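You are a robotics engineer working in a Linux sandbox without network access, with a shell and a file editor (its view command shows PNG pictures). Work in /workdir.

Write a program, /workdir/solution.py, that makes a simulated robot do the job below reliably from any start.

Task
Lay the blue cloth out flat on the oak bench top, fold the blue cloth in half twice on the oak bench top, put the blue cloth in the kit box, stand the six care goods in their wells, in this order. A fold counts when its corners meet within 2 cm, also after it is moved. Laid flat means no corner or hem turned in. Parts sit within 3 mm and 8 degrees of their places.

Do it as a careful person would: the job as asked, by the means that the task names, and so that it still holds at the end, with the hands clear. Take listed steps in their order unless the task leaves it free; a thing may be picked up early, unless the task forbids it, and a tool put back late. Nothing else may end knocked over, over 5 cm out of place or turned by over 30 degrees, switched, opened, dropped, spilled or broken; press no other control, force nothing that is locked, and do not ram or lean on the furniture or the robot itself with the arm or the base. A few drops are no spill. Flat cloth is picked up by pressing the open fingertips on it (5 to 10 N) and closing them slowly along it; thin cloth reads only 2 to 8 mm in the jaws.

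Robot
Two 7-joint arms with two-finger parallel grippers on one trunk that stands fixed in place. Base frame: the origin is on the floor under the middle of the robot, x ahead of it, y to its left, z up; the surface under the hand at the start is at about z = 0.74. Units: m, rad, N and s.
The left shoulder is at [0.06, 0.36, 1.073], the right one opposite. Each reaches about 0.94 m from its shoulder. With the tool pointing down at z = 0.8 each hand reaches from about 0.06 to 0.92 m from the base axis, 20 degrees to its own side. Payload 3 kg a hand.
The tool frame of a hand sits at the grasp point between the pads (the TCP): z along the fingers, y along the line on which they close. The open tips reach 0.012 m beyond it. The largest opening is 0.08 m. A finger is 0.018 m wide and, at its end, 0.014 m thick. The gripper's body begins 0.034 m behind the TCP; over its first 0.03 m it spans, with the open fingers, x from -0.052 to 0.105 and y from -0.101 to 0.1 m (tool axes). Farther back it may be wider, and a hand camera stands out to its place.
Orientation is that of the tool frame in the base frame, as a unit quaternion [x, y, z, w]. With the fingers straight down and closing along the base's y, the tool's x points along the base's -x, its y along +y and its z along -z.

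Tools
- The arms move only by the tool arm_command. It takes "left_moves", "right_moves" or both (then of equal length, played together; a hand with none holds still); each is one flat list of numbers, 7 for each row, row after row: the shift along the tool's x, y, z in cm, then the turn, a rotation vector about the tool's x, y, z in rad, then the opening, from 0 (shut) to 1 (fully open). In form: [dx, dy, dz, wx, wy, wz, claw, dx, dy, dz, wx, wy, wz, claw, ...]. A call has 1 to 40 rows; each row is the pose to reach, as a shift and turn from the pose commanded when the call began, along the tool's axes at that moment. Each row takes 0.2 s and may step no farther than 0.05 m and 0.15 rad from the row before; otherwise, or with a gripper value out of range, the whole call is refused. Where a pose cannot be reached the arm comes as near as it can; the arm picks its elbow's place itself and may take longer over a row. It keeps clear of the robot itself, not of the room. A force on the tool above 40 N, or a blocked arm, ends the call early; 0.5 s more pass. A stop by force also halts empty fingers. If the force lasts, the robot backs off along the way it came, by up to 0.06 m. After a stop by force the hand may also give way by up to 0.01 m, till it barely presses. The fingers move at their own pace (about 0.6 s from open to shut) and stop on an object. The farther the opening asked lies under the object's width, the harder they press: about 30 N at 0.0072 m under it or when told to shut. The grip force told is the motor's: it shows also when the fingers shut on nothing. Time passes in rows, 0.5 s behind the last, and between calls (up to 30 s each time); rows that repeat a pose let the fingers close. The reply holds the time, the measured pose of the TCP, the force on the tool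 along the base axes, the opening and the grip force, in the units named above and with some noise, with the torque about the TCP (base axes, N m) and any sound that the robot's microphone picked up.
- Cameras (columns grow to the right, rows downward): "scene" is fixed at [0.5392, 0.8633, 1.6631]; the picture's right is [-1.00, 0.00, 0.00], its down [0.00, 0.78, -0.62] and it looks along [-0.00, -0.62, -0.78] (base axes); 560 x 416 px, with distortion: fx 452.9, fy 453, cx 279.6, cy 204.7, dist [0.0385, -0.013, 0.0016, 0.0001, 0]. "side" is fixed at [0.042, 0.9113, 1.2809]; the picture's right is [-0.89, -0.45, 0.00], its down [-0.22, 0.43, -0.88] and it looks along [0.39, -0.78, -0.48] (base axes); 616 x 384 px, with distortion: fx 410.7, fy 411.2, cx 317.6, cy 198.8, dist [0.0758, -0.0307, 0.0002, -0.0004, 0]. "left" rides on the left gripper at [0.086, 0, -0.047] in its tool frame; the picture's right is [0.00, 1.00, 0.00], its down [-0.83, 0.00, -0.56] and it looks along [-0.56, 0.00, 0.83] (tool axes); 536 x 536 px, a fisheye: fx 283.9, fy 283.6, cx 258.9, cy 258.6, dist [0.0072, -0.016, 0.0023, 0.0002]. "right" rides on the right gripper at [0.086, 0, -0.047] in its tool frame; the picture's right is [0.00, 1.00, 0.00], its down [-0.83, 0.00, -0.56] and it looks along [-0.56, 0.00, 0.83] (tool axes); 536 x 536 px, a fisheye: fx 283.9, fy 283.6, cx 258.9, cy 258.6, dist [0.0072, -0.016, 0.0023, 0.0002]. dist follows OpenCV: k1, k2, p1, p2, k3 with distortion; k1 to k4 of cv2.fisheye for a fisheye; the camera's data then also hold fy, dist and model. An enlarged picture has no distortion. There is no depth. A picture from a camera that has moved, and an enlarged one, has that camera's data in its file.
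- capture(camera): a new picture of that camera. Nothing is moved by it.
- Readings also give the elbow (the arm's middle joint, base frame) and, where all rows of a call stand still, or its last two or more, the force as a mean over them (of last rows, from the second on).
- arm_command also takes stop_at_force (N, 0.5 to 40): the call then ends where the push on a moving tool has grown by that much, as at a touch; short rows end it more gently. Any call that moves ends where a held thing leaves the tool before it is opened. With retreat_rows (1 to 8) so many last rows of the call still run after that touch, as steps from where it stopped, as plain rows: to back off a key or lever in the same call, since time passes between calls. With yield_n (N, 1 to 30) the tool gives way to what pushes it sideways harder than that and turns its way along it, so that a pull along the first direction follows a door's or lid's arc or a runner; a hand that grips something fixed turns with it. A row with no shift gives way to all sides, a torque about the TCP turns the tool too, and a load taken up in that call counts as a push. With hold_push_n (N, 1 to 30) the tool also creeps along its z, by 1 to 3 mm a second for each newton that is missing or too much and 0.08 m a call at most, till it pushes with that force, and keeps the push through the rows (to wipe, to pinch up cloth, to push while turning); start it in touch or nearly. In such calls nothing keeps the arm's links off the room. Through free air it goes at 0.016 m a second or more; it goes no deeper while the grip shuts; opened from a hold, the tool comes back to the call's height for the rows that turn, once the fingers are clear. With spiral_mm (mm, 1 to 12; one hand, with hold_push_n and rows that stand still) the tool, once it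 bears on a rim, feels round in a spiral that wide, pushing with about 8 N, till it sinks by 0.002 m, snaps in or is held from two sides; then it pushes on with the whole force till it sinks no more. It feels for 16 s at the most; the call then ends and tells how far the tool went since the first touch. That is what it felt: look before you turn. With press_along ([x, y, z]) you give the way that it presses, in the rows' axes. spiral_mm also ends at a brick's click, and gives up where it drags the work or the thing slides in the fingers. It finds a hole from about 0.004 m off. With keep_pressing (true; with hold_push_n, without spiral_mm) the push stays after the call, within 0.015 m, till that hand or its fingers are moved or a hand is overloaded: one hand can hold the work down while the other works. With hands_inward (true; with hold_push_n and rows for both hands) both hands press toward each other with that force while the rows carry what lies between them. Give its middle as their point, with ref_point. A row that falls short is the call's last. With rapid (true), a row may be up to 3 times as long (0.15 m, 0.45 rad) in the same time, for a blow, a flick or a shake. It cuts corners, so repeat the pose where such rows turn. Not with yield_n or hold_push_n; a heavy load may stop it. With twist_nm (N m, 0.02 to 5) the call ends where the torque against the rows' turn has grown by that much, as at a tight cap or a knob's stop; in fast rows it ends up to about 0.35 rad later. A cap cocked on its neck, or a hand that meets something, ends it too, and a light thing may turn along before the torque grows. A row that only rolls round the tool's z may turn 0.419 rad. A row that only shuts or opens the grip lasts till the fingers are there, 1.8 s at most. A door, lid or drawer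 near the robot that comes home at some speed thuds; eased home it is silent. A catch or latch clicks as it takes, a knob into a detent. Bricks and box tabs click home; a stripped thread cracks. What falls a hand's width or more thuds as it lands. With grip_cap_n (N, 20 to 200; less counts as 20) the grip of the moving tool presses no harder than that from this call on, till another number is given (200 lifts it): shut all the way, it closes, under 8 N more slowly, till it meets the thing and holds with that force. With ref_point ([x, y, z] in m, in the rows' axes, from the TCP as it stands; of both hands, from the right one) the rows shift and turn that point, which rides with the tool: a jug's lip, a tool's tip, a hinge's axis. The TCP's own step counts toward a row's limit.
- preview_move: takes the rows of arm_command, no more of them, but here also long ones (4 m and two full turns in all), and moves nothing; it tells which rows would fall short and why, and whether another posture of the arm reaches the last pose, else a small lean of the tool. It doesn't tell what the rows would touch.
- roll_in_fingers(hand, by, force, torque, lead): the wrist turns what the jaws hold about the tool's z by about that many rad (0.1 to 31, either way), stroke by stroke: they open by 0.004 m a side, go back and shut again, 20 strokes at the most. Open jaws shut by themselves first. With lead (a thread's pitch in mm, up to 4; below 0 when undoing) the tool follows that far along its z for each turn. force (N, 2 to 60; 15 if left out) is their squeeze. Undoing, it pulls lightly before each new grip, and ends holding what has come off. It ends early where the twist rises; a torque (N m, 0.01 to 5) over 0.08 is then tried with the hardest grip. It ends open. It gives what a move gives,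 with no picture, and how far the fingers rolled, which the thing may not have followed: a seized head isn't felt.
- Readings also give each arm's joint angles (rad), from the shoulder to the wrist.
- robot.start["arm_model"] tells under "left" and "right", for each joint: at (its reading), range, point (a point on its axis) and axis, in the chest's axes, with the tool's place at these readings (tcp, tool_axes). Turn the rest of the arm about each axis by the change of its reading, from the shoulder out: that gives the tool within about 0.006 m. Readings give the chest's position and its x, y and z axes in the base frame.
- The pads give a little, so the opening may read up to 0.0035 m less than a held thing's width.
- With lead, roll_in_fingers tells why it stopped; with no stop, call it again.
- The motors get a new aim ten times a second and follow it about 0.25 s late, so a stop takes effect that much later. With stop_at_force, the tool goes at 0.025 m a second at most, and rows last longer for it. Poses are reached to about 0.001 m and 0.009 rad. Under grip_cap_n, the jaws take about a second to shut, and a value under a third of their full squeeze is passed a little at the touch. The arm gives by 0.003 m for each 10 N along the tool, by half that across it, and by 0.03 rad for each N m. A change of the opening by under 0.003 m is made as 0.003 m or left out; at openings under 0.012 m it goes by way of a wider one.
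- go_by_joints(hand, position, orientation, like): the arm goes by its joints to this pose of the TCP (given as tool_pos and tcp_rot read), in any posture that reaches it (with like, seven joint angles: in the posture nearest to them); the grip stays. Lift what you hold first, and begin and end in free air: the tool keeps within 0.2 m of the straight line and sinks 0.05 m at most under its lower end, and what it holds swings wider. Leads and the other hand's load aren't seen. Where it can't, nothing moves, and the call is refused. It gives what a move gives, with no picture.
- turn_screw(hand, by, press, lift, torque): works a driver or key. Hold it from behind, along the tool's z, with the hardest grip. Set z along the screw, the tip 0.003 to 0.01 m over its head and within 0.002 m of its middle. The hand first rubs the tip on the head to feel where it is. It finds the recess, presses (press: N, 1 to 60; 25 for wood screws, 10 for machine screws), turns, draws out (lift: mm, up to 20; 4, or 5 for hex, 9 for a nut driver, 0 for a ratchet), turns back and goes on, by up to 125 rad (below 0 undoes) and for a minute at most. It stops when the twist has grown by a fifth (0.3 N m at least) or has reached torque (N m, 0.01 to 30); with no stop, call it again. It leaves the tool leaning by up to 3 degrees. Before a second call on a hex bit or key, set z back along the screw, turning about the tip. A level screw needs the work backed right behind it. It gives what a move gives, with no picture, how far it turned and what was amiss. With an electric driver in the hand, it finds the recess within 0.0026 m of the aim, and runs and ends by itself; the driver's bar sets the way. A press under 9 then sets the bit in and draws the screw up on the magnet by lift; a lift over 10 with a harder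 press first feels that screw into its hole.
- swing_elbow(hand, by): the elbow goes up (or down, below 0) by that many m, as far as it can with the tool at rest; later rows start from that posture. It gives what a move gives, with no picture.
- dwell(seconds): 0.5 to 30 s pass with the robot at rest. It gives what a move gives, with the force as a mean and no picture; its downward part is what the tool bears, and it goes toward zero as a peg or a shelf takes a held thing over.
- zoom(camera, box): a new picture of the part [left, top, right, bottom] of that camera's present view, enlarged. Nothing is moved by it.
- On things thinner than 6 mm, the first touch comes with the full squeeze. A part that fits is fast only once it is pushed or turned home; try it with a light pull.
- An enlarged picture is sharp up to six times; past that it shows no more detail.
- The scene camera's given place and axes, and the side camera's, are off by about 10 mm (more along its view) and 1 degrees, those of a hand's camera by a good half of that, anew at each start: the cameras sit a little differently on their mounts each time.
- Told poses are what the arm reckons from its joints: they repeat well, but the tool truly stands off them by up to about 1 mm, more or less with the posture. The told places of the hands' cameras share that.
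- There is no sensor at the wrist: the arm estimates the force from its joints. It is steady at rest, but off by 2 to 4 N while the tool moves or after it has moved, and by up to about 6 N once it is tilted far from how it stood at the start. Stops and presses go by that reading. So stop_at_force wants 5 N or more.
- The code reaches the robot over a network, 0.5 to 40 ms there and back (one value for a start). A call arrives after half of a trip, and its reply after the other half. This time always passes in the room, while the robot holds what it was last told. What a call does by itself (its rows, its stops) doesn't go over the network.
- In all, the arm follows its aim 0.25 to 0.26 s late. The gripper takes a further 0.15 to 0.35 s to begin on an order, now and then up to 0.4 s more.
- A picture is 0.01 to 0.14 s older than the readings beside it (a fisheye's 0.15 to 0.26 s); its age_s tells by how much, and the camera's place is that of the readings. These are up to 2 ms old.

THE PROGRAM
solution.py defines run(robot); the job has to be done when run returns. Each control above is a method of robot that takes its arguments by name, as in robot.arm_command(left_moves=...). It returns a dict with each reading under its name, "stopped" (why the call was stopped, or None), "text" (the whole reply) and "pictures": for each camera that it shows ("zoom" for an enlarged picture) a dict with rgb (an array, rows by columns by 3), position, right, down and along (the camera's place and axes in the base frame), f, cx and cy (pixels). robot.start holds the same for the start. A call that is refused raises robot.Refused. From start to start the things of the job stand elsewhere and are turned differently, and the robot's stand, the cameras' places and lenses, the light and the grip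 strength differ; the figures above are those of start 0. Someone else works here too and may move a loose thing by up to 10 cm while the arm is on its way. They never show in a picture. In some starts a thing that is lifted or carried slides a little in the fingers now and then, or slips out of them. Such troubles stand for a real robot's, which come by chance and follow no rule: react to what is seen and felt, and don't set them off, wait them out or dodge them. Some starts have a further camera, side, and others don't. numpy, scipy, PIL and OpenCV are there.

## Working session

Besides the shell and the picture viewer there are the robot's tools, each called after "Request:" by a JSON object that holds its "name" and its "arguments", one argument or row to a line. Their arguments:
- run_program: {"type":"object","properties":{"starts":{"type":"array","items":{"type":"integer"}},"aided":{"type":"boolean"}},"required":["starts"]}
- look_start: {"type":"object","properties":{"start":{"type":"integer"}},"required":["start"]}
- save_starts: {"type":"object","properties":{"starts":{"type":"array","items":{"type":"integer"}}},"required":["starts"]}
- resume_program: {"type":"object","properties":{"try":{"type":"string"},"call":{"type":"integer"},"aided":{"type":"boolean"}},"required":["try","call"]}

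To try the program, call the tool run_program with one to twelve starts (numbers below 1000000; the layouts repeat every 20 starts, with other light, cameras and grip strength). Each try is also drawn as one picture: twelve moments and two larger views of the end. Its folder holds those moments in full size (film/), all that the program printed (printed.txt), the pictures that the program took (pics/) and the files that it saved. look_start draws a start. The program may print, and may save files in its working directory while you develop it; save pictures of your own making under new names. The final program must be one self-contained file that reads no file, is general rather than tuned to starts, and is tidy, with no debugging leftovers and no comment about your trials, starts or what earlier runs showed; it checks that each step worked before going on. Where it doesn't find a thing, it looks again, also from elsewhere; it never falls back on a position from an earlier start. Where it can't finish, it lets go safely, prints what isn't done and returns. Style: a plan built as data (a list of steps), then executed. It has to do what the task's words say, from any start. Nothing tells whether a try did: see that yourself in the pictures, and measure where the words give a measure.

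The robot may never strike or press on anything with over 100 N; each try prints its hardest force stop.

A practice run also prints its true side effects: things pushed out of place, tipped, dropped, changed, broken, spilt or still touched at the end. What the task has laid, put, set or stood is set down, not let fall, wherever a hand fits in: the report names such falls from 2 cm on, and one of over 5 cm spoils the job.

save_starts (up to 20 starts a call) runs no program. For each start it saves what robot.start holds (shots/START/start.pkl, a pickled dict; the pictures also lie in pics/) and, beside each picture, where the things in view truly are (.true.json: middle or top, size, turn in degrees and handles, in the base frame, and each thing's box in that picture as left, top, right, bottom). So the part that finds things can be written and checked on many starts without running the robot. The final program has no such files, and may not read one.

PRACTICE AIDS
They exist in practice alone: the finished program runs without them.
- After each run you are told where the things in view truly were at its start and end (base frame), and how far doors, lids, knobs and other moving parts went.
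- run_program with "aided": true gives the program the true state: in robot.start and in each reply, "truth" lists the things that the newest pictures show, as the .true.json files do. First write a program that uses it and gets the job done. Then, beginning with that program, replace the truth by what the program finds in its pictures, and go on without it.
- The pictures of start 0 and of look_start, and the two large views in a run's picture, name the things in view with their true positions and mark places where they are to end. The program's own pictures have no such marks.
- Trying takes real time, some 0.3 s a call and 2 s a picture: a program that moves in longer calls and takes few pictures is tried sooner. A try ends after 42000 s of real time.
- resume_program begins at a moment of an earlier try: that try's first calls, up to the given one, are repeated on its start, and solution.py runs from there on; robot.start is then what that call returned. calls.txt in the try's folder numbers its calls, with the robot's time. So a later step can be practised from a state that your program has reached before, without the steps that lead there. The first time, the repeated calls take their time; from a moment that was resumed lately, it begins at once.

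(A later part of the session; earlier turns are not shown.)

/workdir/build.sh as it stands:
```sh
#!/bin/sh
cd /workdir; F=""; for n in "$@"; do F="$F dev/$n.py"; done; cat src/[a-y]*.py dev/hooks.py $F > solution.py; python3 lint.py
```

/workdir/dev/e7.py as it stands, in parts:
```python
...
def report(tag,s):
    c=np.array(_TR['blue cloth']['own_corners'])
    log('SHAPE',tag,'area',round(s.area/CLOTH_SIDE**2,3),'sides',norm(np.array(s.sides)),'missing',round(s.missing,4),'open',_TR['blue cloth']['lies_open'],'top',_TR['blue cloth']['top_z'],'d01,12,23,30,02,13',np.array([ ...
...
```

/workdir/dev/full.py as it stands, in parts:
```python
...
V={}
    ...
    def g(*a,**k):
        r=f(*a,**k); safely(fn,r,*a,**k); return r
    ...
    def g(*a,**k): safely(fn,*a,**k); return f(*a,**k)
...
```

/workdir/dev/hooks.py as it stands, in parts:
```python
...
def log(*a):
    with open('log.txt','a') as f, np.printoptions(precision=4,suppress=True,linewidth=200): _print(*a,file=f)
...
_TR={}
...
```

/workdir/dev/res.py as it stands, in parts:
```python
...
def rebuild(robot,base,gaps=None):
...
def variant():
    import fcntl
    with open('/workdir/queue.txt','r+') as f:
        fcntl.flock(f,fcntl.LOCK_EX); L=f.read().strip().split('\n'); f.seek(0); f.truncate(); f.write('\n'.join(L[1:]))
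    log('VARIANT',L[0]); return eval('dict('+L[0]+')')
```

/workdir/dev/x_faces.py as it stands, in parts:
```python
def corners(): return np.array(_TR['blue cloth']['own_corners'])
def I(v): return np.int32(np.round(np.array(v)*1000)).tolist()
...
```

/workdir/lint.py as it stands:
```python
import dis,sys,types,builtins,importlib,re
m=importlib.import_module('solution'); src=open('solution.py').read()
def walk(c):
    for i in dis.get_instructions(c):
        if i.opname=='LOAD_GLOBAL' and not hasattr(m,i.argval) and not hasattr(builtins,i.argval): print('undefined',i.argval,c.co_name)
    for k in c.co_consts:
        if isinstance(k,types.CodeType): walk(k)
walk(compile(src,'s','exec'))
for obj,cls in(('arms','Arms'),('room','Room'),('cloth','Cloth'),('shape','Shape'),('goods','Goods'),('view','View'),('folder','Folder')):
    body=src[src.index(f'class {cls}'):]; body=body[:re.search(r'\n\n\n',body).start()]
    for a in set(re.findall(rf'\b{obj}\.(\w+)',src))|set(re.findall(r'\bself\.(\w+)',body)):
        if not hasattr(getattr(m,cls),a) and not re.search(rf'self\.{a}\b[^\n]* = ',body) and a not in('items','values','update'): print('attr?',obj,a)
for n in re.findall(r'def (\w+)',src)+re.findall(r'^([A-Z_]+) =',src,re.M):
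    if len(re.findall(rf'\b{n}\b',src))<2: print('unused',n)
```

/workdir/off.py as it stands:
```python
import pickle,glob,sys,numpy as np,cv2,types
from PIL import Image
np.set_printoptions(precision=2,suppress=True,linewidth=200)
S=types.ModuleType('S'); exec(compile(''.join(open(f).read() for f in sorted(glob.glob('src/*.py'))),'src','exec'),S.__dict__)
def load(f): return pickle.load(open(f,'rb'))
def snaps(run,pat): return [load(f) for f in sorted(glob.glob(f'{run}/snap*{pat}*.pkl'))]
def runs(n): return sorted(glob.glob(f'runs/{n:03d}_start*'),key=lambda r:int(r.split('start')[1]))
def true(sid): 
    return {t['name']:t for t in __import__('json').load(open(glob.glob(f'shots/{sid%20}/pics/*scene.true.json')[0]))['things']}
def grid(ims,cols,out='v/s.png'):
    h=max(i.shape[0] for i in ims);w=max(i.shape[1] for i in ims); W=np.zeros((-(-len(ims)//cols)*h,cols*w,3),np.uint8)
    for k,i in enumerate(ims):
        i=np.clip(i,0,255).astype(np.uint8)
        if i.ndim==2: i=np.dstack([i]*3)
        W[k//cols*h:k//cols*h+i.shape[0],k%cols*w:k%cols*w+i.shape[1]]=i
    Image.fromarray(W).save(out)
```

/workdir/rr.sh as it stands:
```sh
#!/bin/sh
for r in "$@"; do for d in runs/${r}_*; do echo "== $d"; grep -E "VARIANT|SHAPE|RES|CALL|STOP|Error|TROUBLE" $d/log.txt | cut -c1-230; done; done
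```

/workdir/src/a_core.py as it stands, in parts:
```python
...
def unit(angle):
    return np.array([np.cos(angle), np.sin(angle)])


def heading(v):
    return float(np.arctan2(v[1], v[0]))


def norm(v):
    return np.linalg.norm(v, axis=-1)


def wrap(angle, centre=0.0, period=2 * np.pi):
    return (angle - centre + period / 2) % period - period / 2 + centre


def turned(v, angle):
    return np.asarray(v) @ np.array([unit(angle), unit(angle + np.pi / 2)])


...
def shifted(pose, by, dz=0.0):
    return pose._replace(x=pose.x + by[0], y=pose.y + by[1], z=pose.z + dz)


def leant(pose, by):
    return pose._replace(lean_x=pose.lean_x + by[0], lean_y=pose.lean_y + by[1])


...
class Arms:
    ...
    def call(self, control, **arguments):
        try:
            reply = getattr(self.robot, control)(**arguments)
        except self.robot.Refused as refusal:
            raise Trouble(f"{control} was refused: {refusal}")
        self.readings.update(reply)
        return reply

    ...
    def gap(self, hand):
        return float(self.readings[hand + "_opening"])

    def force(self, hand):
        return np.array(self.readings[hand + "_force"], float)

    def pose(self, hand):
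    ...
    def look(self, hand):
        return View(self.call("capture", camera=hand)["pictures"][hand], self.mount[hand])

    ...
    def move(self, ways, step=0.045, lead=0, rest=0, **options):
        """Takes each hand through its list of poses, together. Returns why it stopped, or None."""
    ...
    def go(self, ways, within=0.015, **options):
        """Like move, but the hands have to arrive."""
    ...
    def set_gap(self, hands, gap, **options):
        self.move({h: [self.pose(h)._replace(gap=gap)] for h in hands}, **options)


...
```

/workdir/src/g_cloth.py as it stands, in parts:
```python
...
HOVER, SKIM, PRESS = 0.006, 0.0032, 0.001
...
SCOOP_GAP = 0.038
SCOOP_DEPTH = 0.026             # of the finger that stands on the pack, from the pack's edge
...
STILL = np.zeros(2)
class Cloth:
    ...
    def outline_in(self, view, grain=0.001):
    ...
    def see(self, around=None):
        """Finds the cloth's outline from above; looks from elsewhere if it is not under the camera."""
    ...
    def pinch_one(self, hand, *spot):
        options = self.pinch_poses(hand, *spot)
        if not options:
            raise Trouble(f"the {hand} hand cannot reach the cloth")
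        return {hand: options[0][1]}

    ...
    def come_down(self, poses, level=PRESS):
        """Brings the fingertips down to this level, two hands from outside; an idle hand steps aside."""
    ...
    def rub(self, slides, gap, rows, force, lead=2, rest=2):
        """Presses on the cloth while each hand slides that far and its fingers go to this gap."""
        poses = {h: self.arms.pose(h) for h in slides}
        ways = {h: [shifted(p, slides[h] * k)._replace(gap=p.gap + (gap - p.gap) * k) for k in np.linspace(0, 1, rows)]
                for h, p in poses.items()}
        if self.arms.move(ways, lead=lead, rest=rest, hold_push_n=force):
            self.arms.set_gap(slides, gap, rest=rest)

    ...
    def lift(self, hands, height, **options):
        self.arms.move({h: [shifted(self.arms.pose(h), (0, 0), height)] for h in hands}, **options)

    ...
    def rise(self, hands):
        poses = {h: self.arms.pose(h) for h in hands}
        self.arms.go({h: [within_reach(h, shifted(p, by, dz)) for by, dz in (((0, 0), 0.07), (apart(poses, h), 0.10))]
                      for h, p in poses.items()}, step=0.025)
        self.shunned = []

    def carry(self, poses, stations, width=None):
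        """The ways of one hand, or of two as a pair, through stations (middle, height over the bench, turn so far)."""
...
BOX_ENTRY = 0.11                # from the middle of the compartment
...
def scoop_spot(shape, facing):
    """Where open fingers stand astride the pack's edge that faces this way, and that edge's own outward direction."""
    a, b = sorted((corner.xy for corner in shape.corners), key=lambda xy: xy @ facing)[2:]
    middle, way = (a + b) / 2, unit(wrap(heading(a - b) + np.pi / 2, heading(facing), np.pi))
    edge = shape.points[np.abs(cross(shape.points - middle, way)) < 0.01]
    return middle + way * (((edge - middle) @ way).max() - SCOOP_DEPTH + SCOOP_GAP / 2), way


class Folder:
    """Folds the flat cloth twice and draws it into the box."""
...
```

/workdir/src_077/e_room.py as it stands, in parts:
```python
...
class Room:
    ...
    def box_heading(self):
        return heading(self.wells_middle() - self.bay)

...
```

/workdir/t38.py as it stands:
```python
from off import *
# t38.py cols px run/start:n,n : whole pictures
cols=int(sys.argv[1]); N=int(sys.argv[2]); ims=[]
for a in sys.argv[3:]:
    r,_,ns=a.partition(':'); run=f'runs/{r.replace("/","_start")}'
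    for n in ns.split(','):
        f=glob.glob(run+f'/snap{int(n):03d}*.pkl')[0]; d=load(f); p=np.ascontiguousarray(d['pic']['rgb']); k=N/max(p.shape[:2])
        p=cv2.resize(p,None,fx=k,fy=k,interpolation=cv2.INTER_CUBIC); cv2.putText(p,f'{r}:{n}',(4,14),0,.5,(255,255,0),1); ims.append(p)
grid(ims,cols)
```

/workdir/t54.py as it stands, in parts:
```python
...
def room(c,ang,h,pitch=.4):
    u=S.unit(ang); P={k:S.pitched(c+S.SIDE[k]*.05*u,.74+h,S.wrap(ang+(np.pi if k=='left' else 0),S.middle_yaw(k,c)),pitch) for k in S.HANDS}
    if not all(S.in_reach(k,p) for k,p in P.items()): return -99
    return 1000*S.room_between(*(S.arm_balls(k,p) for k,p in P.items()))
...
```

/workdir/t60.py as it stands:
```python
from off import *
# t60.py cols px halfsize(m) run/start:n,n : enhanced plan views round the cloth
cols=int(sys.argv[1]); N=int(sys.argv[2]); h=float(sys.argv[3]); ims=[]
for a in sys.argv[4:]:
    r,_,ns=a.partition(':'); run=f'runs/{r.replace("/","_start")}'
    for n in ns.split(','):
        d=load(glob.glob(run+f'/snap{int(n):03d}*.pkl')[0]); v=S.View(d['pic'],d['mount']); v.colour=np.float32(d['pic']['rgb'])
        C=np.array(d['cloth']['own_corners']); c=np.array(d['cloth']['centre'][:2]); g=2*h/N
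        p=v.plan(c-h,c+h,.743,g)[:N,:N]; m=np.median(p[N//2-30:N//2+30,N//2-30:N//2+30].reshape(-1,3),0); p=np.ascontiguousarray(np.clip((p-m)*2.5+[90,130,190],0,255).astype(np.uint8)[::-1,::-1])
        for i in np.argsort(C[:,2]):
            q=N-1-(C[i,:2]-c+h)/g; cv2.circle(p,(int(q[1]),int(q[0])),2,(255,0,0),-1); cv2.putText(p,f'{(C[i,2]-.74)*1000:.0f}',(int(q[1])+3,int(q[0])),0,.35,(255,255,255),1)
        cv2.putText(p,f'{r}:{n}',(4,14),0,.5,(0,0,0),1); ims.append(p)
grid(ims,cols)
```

```bash
cd /workdir; cp dev/x.py dev/x_turn.py; cat > dev/x.py <<'E'
def corners(): return np.array(_TR['blue cloth']['own_corners'])
def I(v): return np.int32(np.round(np.array(v)*1000)).tolist()
def run(robot):
    V.update(variant()); g=V.get; globals().update({k:v for k,v in V.items() if k.isupper()}); a,room,C=rebuild(robot,g('base','100_start136')); F=Folder(C); room.look_at_box=lambda:None; H='right'
    TAG[0]='see'; s=C.shape=C.outline_in(a.look(g('cam',H))); report('pre',s)
    o=g('o',[2,1,0,3]); c0=corners()[o]
    def tell(tag,cam=H):
        TAG[0]=tag; a.call('capture',camera=cam); p=a.pose(cam); c=corners()[o]; m=c[0]-c0[0]; c=c-[*c[0,:2],.74]
        log('RES',tag.ljust(7),'x',I(c[:,0]),'y',I(c[:,1]),'z',I(c[:,2]),'gap',int(1000*norm(c[:,None]-c).max()),'moved',I(m[:2]),'o',a.gap(cam),'F',a.force(cam),np.round(p[:6],3))
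    into=unit(room.box_heading()); xy,way=scoop_spot(s,into); edge=xy+way*(SCOOP_DEPTH-SCOOP_GAP/2); side=turned(way,np.pi/2)
    mode=g('mode','par'); gap=g('gap',.05); f=g('f',12)
    if mode=='par':
        xy=edge-way*g('d',.008)+side*g('s',0.)
        poses=C.pinch_one(H,xy,heading(way),gap); drift=STILL
    else:
        xy=edge-way*(g('d',.026)-gap/2)+side*g('s',0.)
        poses={H:leant(C.pinch_one(H,xy,heading(way)+np.pi/2,gap)[H],-g('lean',.12)*way)}; drift=-way*gap/2*g('drift',1)
    C.come_down(poses,PRESS+.004)
    C.rub({H:drift*.75},0.012,10,f,lead=4,rest=3); tell('half')
    C.lift(poses,0.0003*f*g('up',.6),step=.002,rest=1); a.move({H:[shifted(a.pose(H),drift*.25)._replace(gap=0.)]},rest=3)
    C.lift(poses,.03,step=.008,rest=1); tell('held')
    turn=wrap(heading(into)-heading(way))
    stations=[(xy+.015*way,.055,0)]+[(room.bay+into*along+side*g('s',0.),height,turn) for along,height in((-BOX_ENTRY,.067),(-.02,.067),(.045,.028),(.062,.023))]
    a.go(C.carry(poses,stations),step=.02); tell('laid')
    a.set_gap(poses,.024); C.rise(poses); TAG[0]='see'; C.see(room.bay); tell('box')
E
./build.sh res full x; printf "mode='par',d=.008,gap=.05,f=12\nmode='sc',d=.03,gap=.044,f=14,lean=.06\nmode='par',d=.02,gap=.07,f=16\n" > queue.txt
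```

```text
attr? room min
attr? goods get
unused start_id
unused thing
```

Request:
{"name": "resume_program", "arguments": {
  "try": "100_start136",
  "call": 116,
  "aided": true
}}

```text
start 136: the program crashed; ended at 234 s after 0 calls; force stops 0; side effects: none; picture: runs/101_start136/film.png
truly, at the start (base frame, m): blue cloth middle [0.58, 0.122, 0.759], its own corners [[0.49, 0.161, 0.746], [0.555, 0.113, 0.741], [0.558, 0.06, 0.741], [0.643, 0.226, 0.742]], 28% lying open; oak bench top top [0.64, -0.19, 0.74], turned -90.0 degrees; kit box top [0.55, -0.368, 0.744], turned -90.0 degrees; teal wash bottle middle [0.397, -0.269, 0.775], turned -92.0 degrees; yellow wax stick middle [0.33, -0.369, 0.768], turned 71.0 degrees; pink polish jar middle [0.39, -0.493, 0.761], turned 126.0 degrees; red dusting brush middle [0.488, -0.602, 0.768], turned -29.0 degrees; green silk reel middle [0.382, -0.63, 0.763], turned -2.0 degrees; purple pearl vial middle [0.423, -0.76, 0.765], turned -21.0 degrees; navy kit box middle [0.55, -0.42, 0.753], turned -90.0 degrees
truly, at the end (base frame, m): blue cloth middle [0.555, 0.082, 0.743], its own corners [[0.615, 0.156, 0.742], [0.619, 0.158, 0.741], [0.61, 0.156, 0.741], [0.618, 0.146, 0.747]], 26% lying open; oak bench top top [0.64, -0.19, 0.74], turned -90.0 degrees; kit box top [0.55, -0.368, 0.744], turned -90.0 degrees; teal wash bottle middle [0.397, -0.269, 0.775], turned -92.0 degrees; yellow wax stick middle [0.33, -0.369, 0.768], turned 71.0 degrees; pink polish jar middle [0.39, -0.493, 0.761], turned 126.0 degrees; red dusting brush middle [0.488, -0.602, 0.768], turned -29.0 degrees; green silk reel middle [0.382, -0.63, 0.763], turned -2.0 degrees; purple pearl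 vial middle [0.423, -0.76, 0.765], turned -21.0 degrees; orange seed bead jar middle [0.92, 0.31, 0.782], turned -99.0 degrees
Traceback (most recent call last):
  File "solution.py", line 2017, in run
    V.update(variant()); g=V.get; globals().update({k:v for k,v in V.items() if k.isupper()}); a,room,C=rebuild(robot,g('base','100_start136')); F=Folder(C); room.look_at_box=lambda:None; H='right'
                                                                                                        ~~~~~~~^^^^^^^^^^^^^^^^^^^^^^^^^^^^^^^^
  File "solution.py", line 1924, in rebuild
    l=[l for l in open(d+'/log.txt') if l.startswith('edges')][0]; v=np.array(list(map(float,re.findall(r'-?\d+\.\d*',l))))
      ~~~~~~~~~~~~~~~~~~~~~~~~~~~~~~~~~~~~~~~~~~~~~~~~~~~~~~~~^^^
IndexError: list index out of range
```

Request:
{"name": "resume_program", "arguments": {
  "try": "100_start136",
  "call": 116,
  "aided": true
}}

```text
start 136: the program crashed; ended at 234 s after 0 calls; force stops 0; side effects: none; picture: runs/102_start136/film.png
truly, at the start (base frame, m): blue cloth middle [0.58, 0.122, 0.759], its own corners [[0.49, 0.161, 0.746], [0.555, 0.113, 0.741], [0.558, 0.06, 0.741], [0.643, 0.226, 0.742]], 28% lying open; oak bench top top [0.64, -0.19, 0.74], turned -90.0 degrees; kit box top [0.55, -0.368, 0.744], turned -90.0 degrees; teal wash bottle middle [0.397, -0.269, 0.775], turned -92.0 degrees; yellow wax stick middle [0.33, -0.369, 0.768], turned 71.0 degrees; pink polish jar middle [0.39, -0.493, 0.761], turned 126.0 degrees; red dusting brush middle [0.488, -0.602, 0.768], turned -29.0 degrees; green silk reel middle [0.382, -0.63, 0.763], turned -2.0 degrees; purple pearl vial middle [0.423, -0.76, 0.765], turned -21.0 degrees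; navy kit box middle [0.55, -0.42, 0.753], turned -90.0 degrees
truly, at the end (base frame, m): blue cloth middle [0.555, 0.082, 0.743], its own corners [[0.615, 0.156, 0.742], [0.619, 0.158, 0.741], [0.61, 0.156, 0.741], [0.618, 0.146, 0.747]], 26% lying open; oak bench top top [0.64, -0.19, 0.74], turned -90.0 degrees; kit box top [0.55, -0.368, 0.744], turned -90.0 degrees; teal wash bottle middle [0.397, -0.269, 0.775], turned -92.0 degrees; yellow wax stick middle [0.33, -0.369, 0.768], turned 71.0 degrees; pink polish jar middle [0.39, -0.493, 0.761], turned 126.0 degrees; red dusting brush middle [0.488, -0.602, 0.768], turned -29.0 degrees; green silk reel middle [0.382, -0.63, 0.763], turned -2.0 degrees; purple pearl vial middle [0.423, -0.76, 0.765], turned -21.0 degrees; orange seed bead jar middle [0.92, 0.31, 0.782], turned -99.0 degrees
Traceback (most recent call last):
  File "solution.py", line 2017, in run
    V.update(variant()); g=V.get; globals().update({k:v for k,v in V.items() if k.isupper()}); a,room,C=rebuild(robot,g('base','100_start136')); F=Folder(C); room.look_at_box=lambda:None; H='right'
                                                                                                        ~~~~~~~^^^^^^^^^^^^^^^^^^^^^^^^^^^^^^^^
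  File "solution.py", line 1924, in rebuild
    l=[l for l in open(d+'/log.txt') if l.startswith('edges')][0]; v=np.array(list(map(float,re.findall(r'-?\d+\.\d*',l))))
      ~~~~~~~~~~~~~~~~~~~~~~~~~~~~~~~~~~~~~~~~~~~~~~~~~~~~~~~~^^^
IndexError: list index out of range
```

Request:
{"name": "resume_program", "arguments": {
  "try": "100_start136",
  "call": 116,
  "aided": true
}}

```text
start 136: the program crashed; ended at 234 s after 0 calls; force stops 0; side effects: none; picture: runs/103_start136/film.png
truly, at the start (base frame, m): blue cloth middle [0.58, 0.122, 0.759], its own corners [[0.49, 0.161, 0.746], [0.555, 0.113, 0.741], [0.558, 0.06, 0.741], [0.643, 0.226, 0.742]], 28% lying open; oak bench top top [0.64, -0.19, 0.74], turned -90.0 degrees; kit box top [0.55, -0.368, 0.744], turned -90.0 degrees; teal wash bottle middle [0.397, -0.269, 0.775], turned -92.0 degrees; yellow wax stick middle [0.33, -0.369, 0.768], turned 71.0 degrees; pink polish jar middle [0.39, -0.493, 0.761], turned 126.0 degrees; red dusting brush middle [0.488, -0.602, 0.768], turned -29.0 degrees; green silk reel middle [0.382, -0.63, 0.763], turned -2.0 degrees; purple pearl vial middle [0.423, -0.76, 0.765], turned -21.0 degrees; navy kit box middle [0.55, -0.42, 0.753], turned -90.0 degrees
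truly, at the end (base frame, m): blue cloth middle [0.555, 0.082, 0.743], its own corners [[0.615, 0.156, 0.742], [0.619, 0.158, 0.741], [0.61, 0.156, 0.741], [0.618, 0.146, 0.747]], 26% lying open; oak bench top top [0.64, -0.19, 0.74], turned -90.0 degrees; kit box top [0.55, -0.368, 0.744], turned -90.0 degrees; teal wash bottle middle [0.397, -0.269, 0.775], turned -92.0 degrees; yellow wax stick middle [0.33, -0.369, 0.768], turned 71.0 degrees; pink polish jar middle [0.39, -0.493, 0.761], turned 126.0 degrees; red dusting brush middle [0.488, -0.602, 0.768], turned -29.0 degrees; green silk reel middle [0.382, -0.63, 0.763], turned -2.0 degrees; purple pearl vial middle [0.423, -0.76, 0.765], turned -21.0 degrees; orange seed bead jar middle [0.92, 0.31, 0.782], turned -99.0 degrees
Traceback (most recent call last):
  File "solution.py", line 2017, in run
    V.update(variant()); g=V.get; globals().update({k:v for k,v in V.items() if k.isupper()}); a,room,C=rebuild(robot,g('base','100_start136')); F=Folder(C); room.look_at_box=lambda:None; H='right'
                                                                                                        ~~~~~~~^^^^^^^^^^^^^^^^^^^^^^^^^^^^^^^^
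  File "solution.py", line 1924, in rebuild
    l=[l for l in open(d+'/log.txt') if l.startswith('edges')][0]; v=np.array(list(map(float,re.findall(r'-?\d+\.\d*',l))))
      ~~~~~~~~~~~~~~~~~~~~~~~~~~~~~~~~~~~~~~~~~~~~~~~~~~~~~~~~^^^
IndexError: list index out of range
```

```bash
cd /workdir; ./rr.sh 101 102 103
```

```text
== runs/101_start136
VARIANT mode='par',d=.008,gap=.05,f=12
== runs/102_start136
VARIANT mode='sc',d=.03,gap=.044,f=14,lean=.06
== runs/103_start136
VARIANT mode='par',d=.02,gap=.07,f=16
```

```bash
cd /workdir; sed -i "s/g('base','100_start136')/g('base','077_start136')/" dev/x.py; ./build.sh res full x >/dev/null; printf "mode='par',d=.008,gap=.05,f=12\nmode='sc',d=.03,gap=.044,f=14,lean=.06\nmode='par',d=.02,gap=.07,f=16\n" > queue.txt
```

```text
(no output)
```

Request:
{"name": "resume_program", "arguments": {
  "try": "100_start136",
  "call": 116,
  "aided": true
}}

```text
start 136: the program ran to its end; ended at 264 s after 16 calls; force stops 0; side effects: none; picture: runs/104_start136/film.png
truly, at the start (base frame, m): blue cloth middle [0.58, 0.122, 0.759], its own corners [[0.49, 0.161, 0.746], [0.555, 0.113, 0.741], [0.558, 0.06, 0.741], [0.643, 0.226, 0.742]], 28% lying open; oak bench top top [0.64, -0.19, 0.74], turned -90.0 degrees; kit box top [0.55, -0.368, 0.744], turned -90.0 degrees; teal wash bottle middle [0.397, -0.269, 0.775], turned -92.0 degrees; yellow wax stick middle [0.33, -0.369, 0.768], turned 71.0 degrees; pink polish jar middle [0.39, -0.493, 0.761], turned 126.0 degrees; red dusting brush middle [0.488, -0.602, 0.768], turned -29.0 degrees; green silk reel middle [0.382, -0.63, 0.763], turned -2.0 degrees; purple pearl vial middle [0.423, -0.76, 0.765], turned -21.0 degrees; navy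 kit box middle [0.55, -0.42, 0.753], turned -90.0 degrees
truly, at the end (base frame, m): blue cloth middle [0.558, -0.366, 0.747], its own corners [[0.626, -0.294, 0.747], [0.627, -0.294, 0.746], [0.618, -0.3, 0.745], [0.629, -0.315, 0.749]], 26% lying open; oak bench top top [0.64, -0.19, 0.74], turned -90.0 degrees; kit box top [0.55, -0.368, 0.744], turned -90.0 degrees; teal wash bottle middle [0.397, -0.269, 0.775], turned -92.0 degrees; yellow wax stick middle [0.33, -0.369, 0.768], turned 71.0 degrees; pink polish jar middle [0.39, -0.493, 0.761], turned 126.0 degrees; red dusting brush middle [0.488, -0.602, 0.768], turned -29.0 degrees; green silk reel middle [0.382, -0.63, 0.763], turned -2.0 degrees; purple pearl vial middle [0.423, -0.76, 0.765], turned -21.0 degrees; navy kit box middle [0.55, -0.42, 0.753], turned -90.0 degrees; orange seed bead jar middle [0.92, 0.31, 0.782], turned -99.0 degrees
```

Request:
{"name": "resume_program", "arguments": {
  "try": "100_start136",
  "call": 116,
  "aided": true
}}

```text
start 136: the program ran to its end; ended at 261 s after 16 calls; force stops 0; side effects: none; picture: runs/105_start136/film.png
truly, at the start (base frame, m): blue cloth middle [0.58, 0.122, 0.759], its own corners [[0.49, 0.161, 0.746], [0.555, 0.113, 0.741], [0.558, 0.06, 0.741], [0.643, 0.226, 0.742]], 28% lying open; oak bench top top [0.64, -0.19, 0.74], turned -90.0 degrees; kit box top [0.55, -0.368, 0.744], turned -90.0 degrees; teal wash bottle middle [0.397, -0.269, 0.775], turned -92.0 degrees; yellow wax stick middle [0.33, -0.369, 0.768], turned 71.0 degrees; pink polish jar middle [0.39, -0.493, 0.761], turned 126.0 degrees; red dusting brush middle [0.488, -0.602, 0.768], turned -29.0 degrees; green silk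 reel middle [0.382, -0.63, 0.763], turned -2.0 degrees; purple pearl vial middle [0.423, -0.76, 0.765], turned -21.0 degrees; navy kit box middle [0.55, -0.42, 0.753], turned -90.0 degrees
truly, at the end (base frame, m): blue cloth middle [0.552, -0.363, 0.747], its own corners [[0.612, -0.286, 0.749], [0.619, -0.285, 0.748], [0.611, -0.288, 0.746], [0.62, -0.315, 0.748]], 27% lying open; oak bench top top [0.64, -0.19, 0.74], turned -90.0 degrees; kit box top [0.55, -0.368, 0.744], turned -90.0 degrees; teal wash bottle middle [0.397, -0.269, 0.775], turned -92.0 degrees; yellow wax stick middle [0.33, -0.369, 0.768], turned 71.0 degrees; pink polish jar middle [0.39, -0.493, 0.761], turned 126.0 degrees; red dusting brush middle [0.488, -0.602, 0.768], turned -29.0 degrees; green silk reel middle [0.382, -0.63, 0.763], turned -2.0 degrees; purple pearl vial middle [0.423, -0.76, 0.765], turned -21.0 degrees; navy kit box middle [0.55, -0.42, 0.753], turned -90.0 degrees; orange seed bead jar middle [0.92, 0.31, 0.782], turned -99.0 degrees
```

Request:
{"name": "resume_program", "arguments": {
  "try": "100_start136",
  "call": 116,
  "aided": true
}}

```text
start 136: the program ran to its end; ended at 267 s after 17 calls; force stops 0; side effects: none; picture: runs/106_start136/film.png
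truly, at the start (base frame, m): blue cloth middle [0.58, 0.122, 0.759], its own corners [[0.49, 0.161, 0.746], [0.555, 0.113, 0.741], [0.558, 0.06, 0.741], [0.643, 0.226, 0.742]], 28% lying open; oak bench top top [0.64, -0.19, 0.74], turned -90.0 degrees; kit box top [0.55, -0.368, 0.744], turned -90.0 degrees; teal wash bottle middle [0.397, -0.269, 0.775], turned -92.0 degrees; yellow wax stick middle [0.33, -0.369, 0.768], turned 71.0 degrees; pink polish jar middle [0.39, -0.493, 0.761], turned 126.0 degrees; red dusting brush middle [0.488, -0.602, 0.768], turned -29.0 degrees; green silk reel middle [0.382, -0.63, 0.763], turned -2.0 degrees; purple pearl vial middle [0.423, -0.76, 0.765], turned -21.0 degrees; navy kit box middle [0.55, -0.42, 0.753], turned -90.0 degrees
truly, at the end (base frame, m): blue cloth middle [0.562, -0.381, 0.755], its own corners [[0.633, -0.326, 0.745], [0.609, -0.317, 0.745], [0.587, -0.309, 0.745], [0.634, -0.354, 0.752]], 20% lying open; oak bench top top [0.64, -0.19, 0.74], turned -90.0 degrees; kit box top [0.55, -0.368, 0.744], turned -90.0 degrees; teal wash bottle middle [0.397, -0.269, 0.775], turned -92.0 degrees; yellow wax stick middle [0.33, -0.369, 0.768], turned 71.0 degrees; pink polish jar middle [0.39, -0.493, 0.761], turned 126.0 degrees; red dusting brush middle [0.488, -0.602, 0.768], turned -29.0 degrees; green silk reel middle [0.382, -0.63, 0.763], turned -2.0 degrees; purple pearl vial middle [0.423, -0.76, 0.765], turned -21.0 degrees; navy kit box middle [0.55, -0.42, 0.753], turned -90.0 degrees; orange seed bead jar middle [0.92, 0.31, 0.782], turned -99.0 degrees
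```

```bash
cd /workdir; ./rr.sh 104 105 106
```

```text
== runs/104_start136
VARIANT mode='par',d=.008,gap=.05,f=12
SHAPE pre area 0.251 frame [145 146] miss 4 | open 0.26 top 0.762 [ 4  9 14 11  5 13] [[0, 2], [4, 4], [-5, 2], [3, -8]]
RES half    x [0, 9, 6, 9] y [0, 3, 1, -14] z [1, 1, 2, 6] gap 17 moved [4, -6] o 0.0108 F [-2.1 -1.2 11.9] [ 0.557  0.017  0.756  1.646 -0.     0.003]
RES held    x [0, 9, 6, 8] y [0, 2, 2, -13] z [1, 1, 2, 6] gap 16 moved [13, -18] o 0.0019 F [-0.3 -0.7 -2.1] [ 0.556  0.017  0.782  1.646  0.001 -0.001]
RES laid    x [0, 9, 9, 11] y [0, 6, 6, -16] z [5, 6, 7, 9] gap 22 moved [8, -457] o 0.0019 F [-1.2 -0.1  1.5] [ 0.553 -0.431  0.764  1.574 -0.     0.003]
SHAPE 0 area 0.263 frame [150 150] miss 10 | open 0.26 top 0.765 [ 1 10 19 21 10 21] [[1, 7], [2, 7], [-7, 1], [4, -14]]
RES box     x [0, 9, 8, 11] y [0, 6, 6, -15] z [5, 6, 7, 9] gap 21 moved [8, -456] o 0.0799 F [ 2.3  0.2 -1.5] [ 0.554 -0.292  1.041  1.565 -0.001 -0.454]
== runs/105_start136
VARIANT mode='sc',d=.03,gap=.044,f=14,lean=.06
SHAPE pre area 0.251 frame [145 146] miss 5 | open 0.26 top 0.762 [ 4  9 14 11  5 13] [[0, 2], [4, 4], [-5, 2], [3, -8]]
RES half    x [0, 8, 4, 9] y [0, 3, 2, -14] z [1, 1, 3, 6] gap 17 moved [3, 7] o 0.0137 F [-0.9 -3.3 14.5] [ 0.558  0.033  0.754  0.072 -0.004  0.066]
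RES held    x [0, 8, 4, 8] y [0, 3, 1, -22] z [1, 2, 3, 6] gap 25 moved [4, 15] o 0.0019 F [-2.1 -1.4 -1.3] [ 0.555  0.039  0.778  0.074 -0.01   0.058]
RES laid    x [0, 7, 1, 8] y [0, 3, 2, -28] z [6, 9, 10, 8] gap 31 moved [1, -444] o 0.0019 F [-0.5 -0.4 -1. ] [ 0.552 -0.431  0.763 -0.002  0.     0.062]
SHAPE 0 area 0.278 frame [148 162] miss 16 | open 0.27 top 0.762 [ 7  8 28 30  3 30] [[-3, 8], [4, 9], [-4, 6], [5, -22]]
RES box     x [0, 8, 1, 9] y [0, 3, 2, -27] z [6, 8, 9, 8] gap 30 moved [1, -444] o 0.0799 F [0.1 0.9 0.5] [ 0.553 -0.293  1.041  1.569 -0.003 -0.445]
== runs/106_start136
VARIANT mode='par',d=.02,gap=.07,f=16
SHAPE pre area 0.251 frame [145 146] miss 4 | open 0.26 top 0.762 [ 4  9 14 11  5 13] [[0, 2], [4, 4], [-5, 2], [3, -8]]
#4  n=17 {'hold_push_n': 16} real=45 clk=245.6 R=[0.5564, 0.0306, 0.7571, 1.6486, -0.0016, 0.0042] F=[-2.2, -1.2, 6.1] o=0.0046 g=26.1 e=-0.205 q3=0.094 STOP stopped in row 17 (right hand): the held thing left the tool; the comman
RES half    x [0, 8, 5, 6] y [0, 3, 3, -14] z [1, 2, 3, 6] gap 17 moved [5, -8] o 0.0115 F [-1.4 -0.9  6.1] [ 0.556  0.031  0.756  1.651 -0.     0.006]
RES held    x [0, 7, 5, 3] y [0, 2, 2, -14] z [1, 1, 2, 6] gap 17 moved [1, -16] o 0.0043 F [-1.3 -0.2 -1.4] [0.556 0.029 0.788 1.651 0.001 0.004]
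RES laid    x [0, 22, 45, 43] y [0, -8, -20, -48] z [6, 5, 13, 16] gap 65 moved [-23, -467] o 0.0043 F [-0.2 -0.7  2.5] [ 0.552 -0.431  0.763  1.574 -0.001  0.001]
SHAPE 0 area 0.196 frame [129 154] miss 29 | open 0.2 top 0.78 [25 23 65 28 49 45] [[17, 1], [-7, 10], [-29, 18], [18, -27]]
RES box     x [0, 22, 46, 47] y [0, -8, -17, -45] z [5, 5, 5, 12] gap 65 moved [-23, -465] o 0.0799 F [-2. -1.  1.] [ 0.554 -0.292  1.04   1.564 -0.006 -0.452]
```

```bash
cd /workdir; cat > dev/x.py <<'E'
def corners(): return np.array(_TR['blue cloth']['own_corners'])
def I(v): return np.int32(np.round(np.array(v)*1000)).tolist()
def run(robot):
    V.update(variant()); g=V.get; globals().update({k:v for k,v in V.items() if k.isupper()}); a,room,C=rebuild(robot,g('base','077_start136')); F=Folder(C); room.look_at_box=lambda:None; H='right'
    TAG[0]='see'; s=C.shape=C.outline_in(a.look(g('cam',H))); report('pre',s)
    o=g('o',[2,1,0,3]); c0=corners()[o]
    def tell(tag,cam=H):
        TAG[0]=tag; a.call('capture',camera=cam); p=a.pose(cam); c=corners()[o]; m=c[0]-c0[0]; c=c-[*c[0,:2],.74]
        log('RES',tag.ljust(7),'x',I(c[:,0]),'y',I(c[:,1]),'z',I(c[:,2]),'gap',int(1000*norm(c[:,None]-c).max()),'moved',I(m[:2]),'o',a.gap(cam),'F',a.force(cam),np.round(p[:6],3))
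    tip=max(s.frame,key=lambda c:norm(c-c0[0,:2])); way=unit(heading(tip-s.centre)); log('RES short',((tip-s.points)@way).min())
    d=g('d',.02); xy=tip-way*d; gap=g('gap',.06)
    poses=C.pinch_one(H,xy,heading(way),gap)
    C.come_down(poses,PRESS); C.rub({H:-way*g('back',0.)},0.,9,g('f',7),rest=6); tell('shut'); C.lift(poses,.03,step=.008,rest=1); tell('held')
    into=unit(room.box_heading()-np.pi/4); turn=wrap(heading(into)-heading(way)); end=.1025-d
    stations=[(xy+[.03,-.04],.04,.6),(room.bay-into*.2+[-.01,.03],.05,.7),(room.bay-into*.15,.067,turn)]+[(room.bay+into*along,height,turn) for along,height in((-.03,.067),(end-.02,.03),(end,.023))]
    a.go(C.carry(poses,stations[:3]),step=.02); tell('rim'); a.go(C.carry(poses,stations[3:]),step=.02); tell('laid')
    a.set_gap(poses,.024); C.rise(poses); TAG[0]='see'; C.see(room.bay); tell('box')
E
./build.sh res full x >/dev/null; printf "d=.02,gap=.06\nd=.028,gap=.075,back=.004\n" > queue.txt
```

```text
(no output)
```

Request:
{"name": "resume_program", "arguments": {
  "try": "100_start136",
  "call": 116,
  "aided": true
}}

```text
start 136: the program ran to its end; ended at 265 s after 16 calls; force stops 0; side effects: none; picture: runs/107_start136/film.png
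truly, at the start (base frame, m): blue cloth middle [0.58, 0.122, 0.759], its own corners [[0.49, 0.161, 0.746], [0.555, 0.113, 0.741], [0.558, 0.06, 0.741], [0.643, 0.226, 0.742]], 28% lying open; oak bench top top [0.64, -0.19, 0.74], turned -90.0 degrees; kit box top [0.55, -0.368, 0.744], turned -90.0 degrees; teal wash bottle middle [0.397, -0.269, 0.775], turned -92.0 degrees; yellow wax stick middle [0.33, -0.369, 0.768], turned 71.0 degrees; pink polish jar middle [0.39, -0.493, 0.761], turned 126.0 degrees; red dusting brush middle [0.488, -0.602, 0.768], turned -29.0 degrees; green silk reel middle [0.382, -0.63, 0.763], turned -2.0 degrees; purple pearl vial middle [0.423, -0.76, 0.765], turned -21.0 degrees; navy kit box middle [0.55, -0.42, 0.753], turned -90.0 degrees
truly, at the end (base frame, m): blue cloth middle [0.557, -0.368, 0.748], its own corners [[0.614, -0.294, 0.748], [0.622, -0.29, 0.748], [0.619, -0.293, 0.746], [0.617, -0.306, 0.751]], 26% lying open; oak bench top top [0.64, -0.19, 0.74], turned -90.0 degrees; kit box top [0.55, -0.368, 0.744], turned -90.0 degrees; teal wash bottle middle [0.397, -0.269, 0.775], turned -92.0 degrees; yellow wax stick middle [0.33, -0.369, 0.768], turned 71.0 degrees; pink polish jar middle [0.39, -0.493, 0.761], turned 126.0 degrees; red dusting brush middle [0.488, -0.602, 0.768], turned -29.0 degrees; green silk reel middle [0.382, -0.63, 0.763], turned -2.0 degrees; purple pearl vial middle [0.423, -0.76, 0.765], turned -21.0 degrees; navy kit box middle [0.55, -0.42, 0.753], turned -90.0 degrees; orange seed bead jar middle [0.92, 0.31, 0.782], turned -99.0 degrees
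```

Request:
{"name": "resume_program", "arguments": {
  "try": "100_start136",
  "call": 116,
  "aided": true
}}

```text
start 136: the program ran to its end; ended at 260 s after 16 calls; force stops 0; side effects: none; picture: runs/108_start136/film.png
truly, at the start (base frame, m): blue cloth middle [0.58, 0.122, 0.759], its own corners [[0.49, 0.161, 0.746], [0.555, 0.113, 0.741], [0.558, 0.06, 0.741], [0.643, 0.226, 0.742]], 28% lying open; oak bench top top [0.64, -0.19, 0.74], turned -90.0 degrees; kit box top [0.55, -0.368, 0.744], turned -90.0 degrees; teal wash bottle middle [0.397, -0.269, 0.775], turned -92.0 degrees; yellow wax stick middle [0.33, -0.369, 0.768], turned 71.0 degrees; pink polish jar middle [0.39, -0.493, 0.761], turned 126.0 degrees; red dusting brush middle [0.488, -0.602, 0.768], turned -29.0 degrees; green silk reel middle [0.382, -0.63, 0.763], turned -2.0 degrees; purple pearl vial middle [0.423, -0.76, 0.765], turned -21.0 degrees; navy kit box middle [0.55, -0.42, 0.753], turned -90.0 degrees
truly, at the end (base frame, m): blue cloth middle [0.56, -0.373, 0.752], its own corners [[0.629, -0.308, 0.747], [0.633, -0.306, 0.747], [0.63, -0.306, 0.746], [0.629, -0.323, 0.751]], 23% lying open; oak bench top top [0.64, -0.19, 0.74], turned -90.0 degrees; kit box top [0.55, -0.368, 0.744], turned -90.0 degrees; teal wash bottle middle [0.397, -0.269, 0.775], turned -92.0 degrees; yellow wax stick middle [0.33, -0.369, 0.768], turned 71.0 degrees; pink polish jar middle [0.39, -0.493, 0.761], turned 126.0 degrees; red dusting brush middle [0.488, -0.602, 0.768], turned -29.0 degrees; green silk reel middle [0.382, -0.63, 0.763], turned -2.0 degrees; purple pearl vial middle [0.423, -0.76, 0.765], turned -21.0 degrees; navy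 kit box middle [0.55, -0.42, 0.753], turned -90.0 degrees; orange seed bead jar middle [0.92, 0.31, 0.782], turned -99.0 degrees
```

```bash
cd /workdir; ./rr.sh 107 108; python3 t38.py 4 400 107/136:2,3,4,5 108/136:2,3,4,5
```

```text
== runs/107_start136
VARIANT d=.02,gap=.06
SHAPE pre area 0.251 frame [145 146] miss 5 | open 0.26 top 0.762 [ 4  9 14 11  5 13] [[0, 2], [4, 4], [-5, 2], [3, -8]]
RES short 0.004129829601335251
RES shut    x [0, 7, 2, 5] y [0, 3, 1, -9] z [1, 2, 3, 6] gap 12 moved [-3, -1] o 0.0024 F [-1.8 -0.7  7.7] [ 0.497  0.018  0.752  0.86  -0.002 -0.001]
RES held    x [0, 7, 1, 5] y [0, 3, 2, -9] z [1, 2, 3, 6] gap 12 moved [-7, -7] o 0.0024 F [ 0.3 -2.4  1.3] [ 0.497  0.018  0.779  0.86  -0.002 -0.001]
RES rim     x [0, 5, 0, 8] y [0, 6, 2, -7] z [1, 3, 3, 7] gap 13 moved [93, -283] o 0.0024 F [-1.1  0.6  0.4] [ 0.658 -0.264  0.808  0.786  0.003 -0.003]
RES laid    x [0, 3, -5, -2] y [0, 3, -1, -13] z [6, 8, 9, 11] gap 17 moved [9, -449] o 0.0024 F [-0.8 -1.6  0.4] [ 0.494 -0.427  0.762  0.78   0.001  0.003]
SHAPE 0 area 0.26 frame [147 151] miss 6 | open 0.26 top 0.764 [ 8  4 14 12  5 17] [[-4, 2], [4, 6], [1, 3], [-1, -10]]
RES box     x [0, 3, -5, -2] y [0, 3, -1, -13] z [6, 8, 8, 11] gap 17 moved [9, -449] o 0.0799 F [-0.5 -0.5 -0.1] [ 0.552 -0.293  1.041  1.569  0.004 -0.449]
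== runs/108_start136
VARIANT d=.028,gap=.075,back=.004
SHAPE pre area 0.25 frame [145 146] miss 4 | open 0.26 top 0.762 [ 4  9 14 11  5 13] [[0, 2], [4, 4], [-5, 2], [3, -8]]
RES short 0.004076117919501402
RES shut    x [0, 7, 4, 6] y [0, 3, 1, -12] z [1, 2, 3, 6] gap 15 moved [-1, -2] o 0.0036 F [-4.1 -5.2  8.7] [ 0.504  0.026  0.752  0.854 -0.003 -0.003]
RES held    x [0, 7, 4, 6] y [0, 2, 0, -14] z [1, 2, 3, 5] gap 16 moved [-2, -3] o 0.0036 F [-0.2 -1.6 -1.1] [ 0.504  0.027  0.78   0.856 -0.002 -0.001]
RES rim     x [0, 6, 4, 10] y [0, 4, 1, -11] z [1, 2, 3, 5] gap 15 moved [105, -285] o 0.0036 F [-0.8  1.  -0.6] [ 0.659 -0.264  0.808  0.79   0.004 -0.   ]
RES laid    x [0, 2, -2, -3] y [0, -1, -3, -18] z [5, 7, 7, 10] gap 18 moved [21, -462] o 0.0036 F [-1.9 -1.1  0.1] [ 0.499 -0.421  0.763  0.781 -0.002 -0.001]
SHAPE 0 area 0.223 frame [144 153] miss 23 | open 0.23 top 0.781 [ 4  3 17 15  2 17] [[-1, 3], [3, 5], [0, 5], [-1, -12]]
RES box     x [0, 3, -1, -1] y [0, 0, -2, -17] z [6, 7, 7, 11] gap 17 moved [20, -462] o 0.0794 F [0.1 0.3 2. ] [ 0.552 -0.292  1.042  1.571  0.001 -0.441]
```

View /workdir/v/s.png

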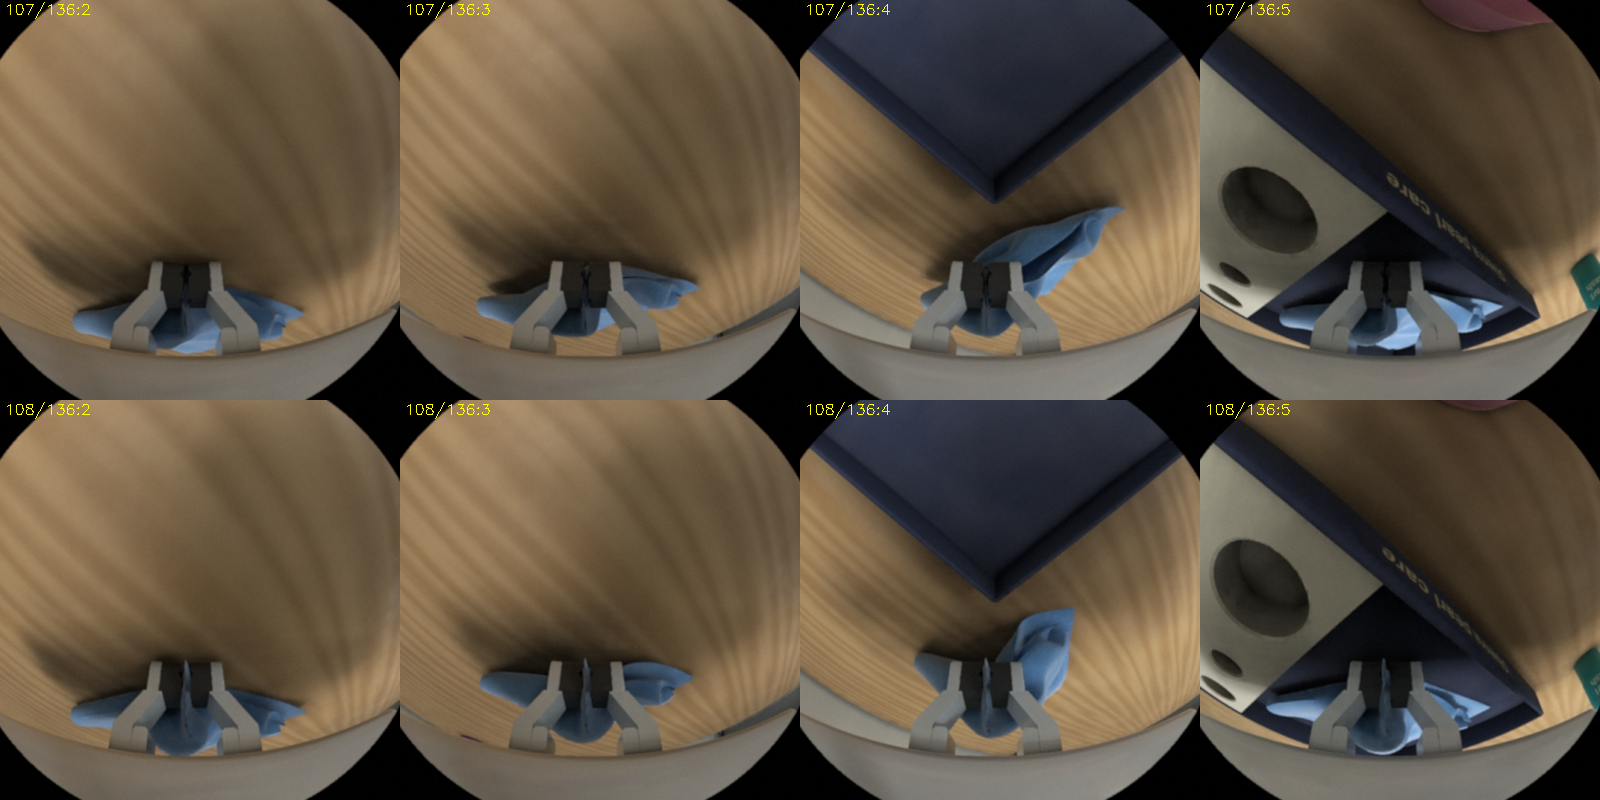

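```bash
cd /workdir; python3 t60.py 4 400 .11 107/136:1,6 108/136:6 104/136:5
```

```text
(no output)
```

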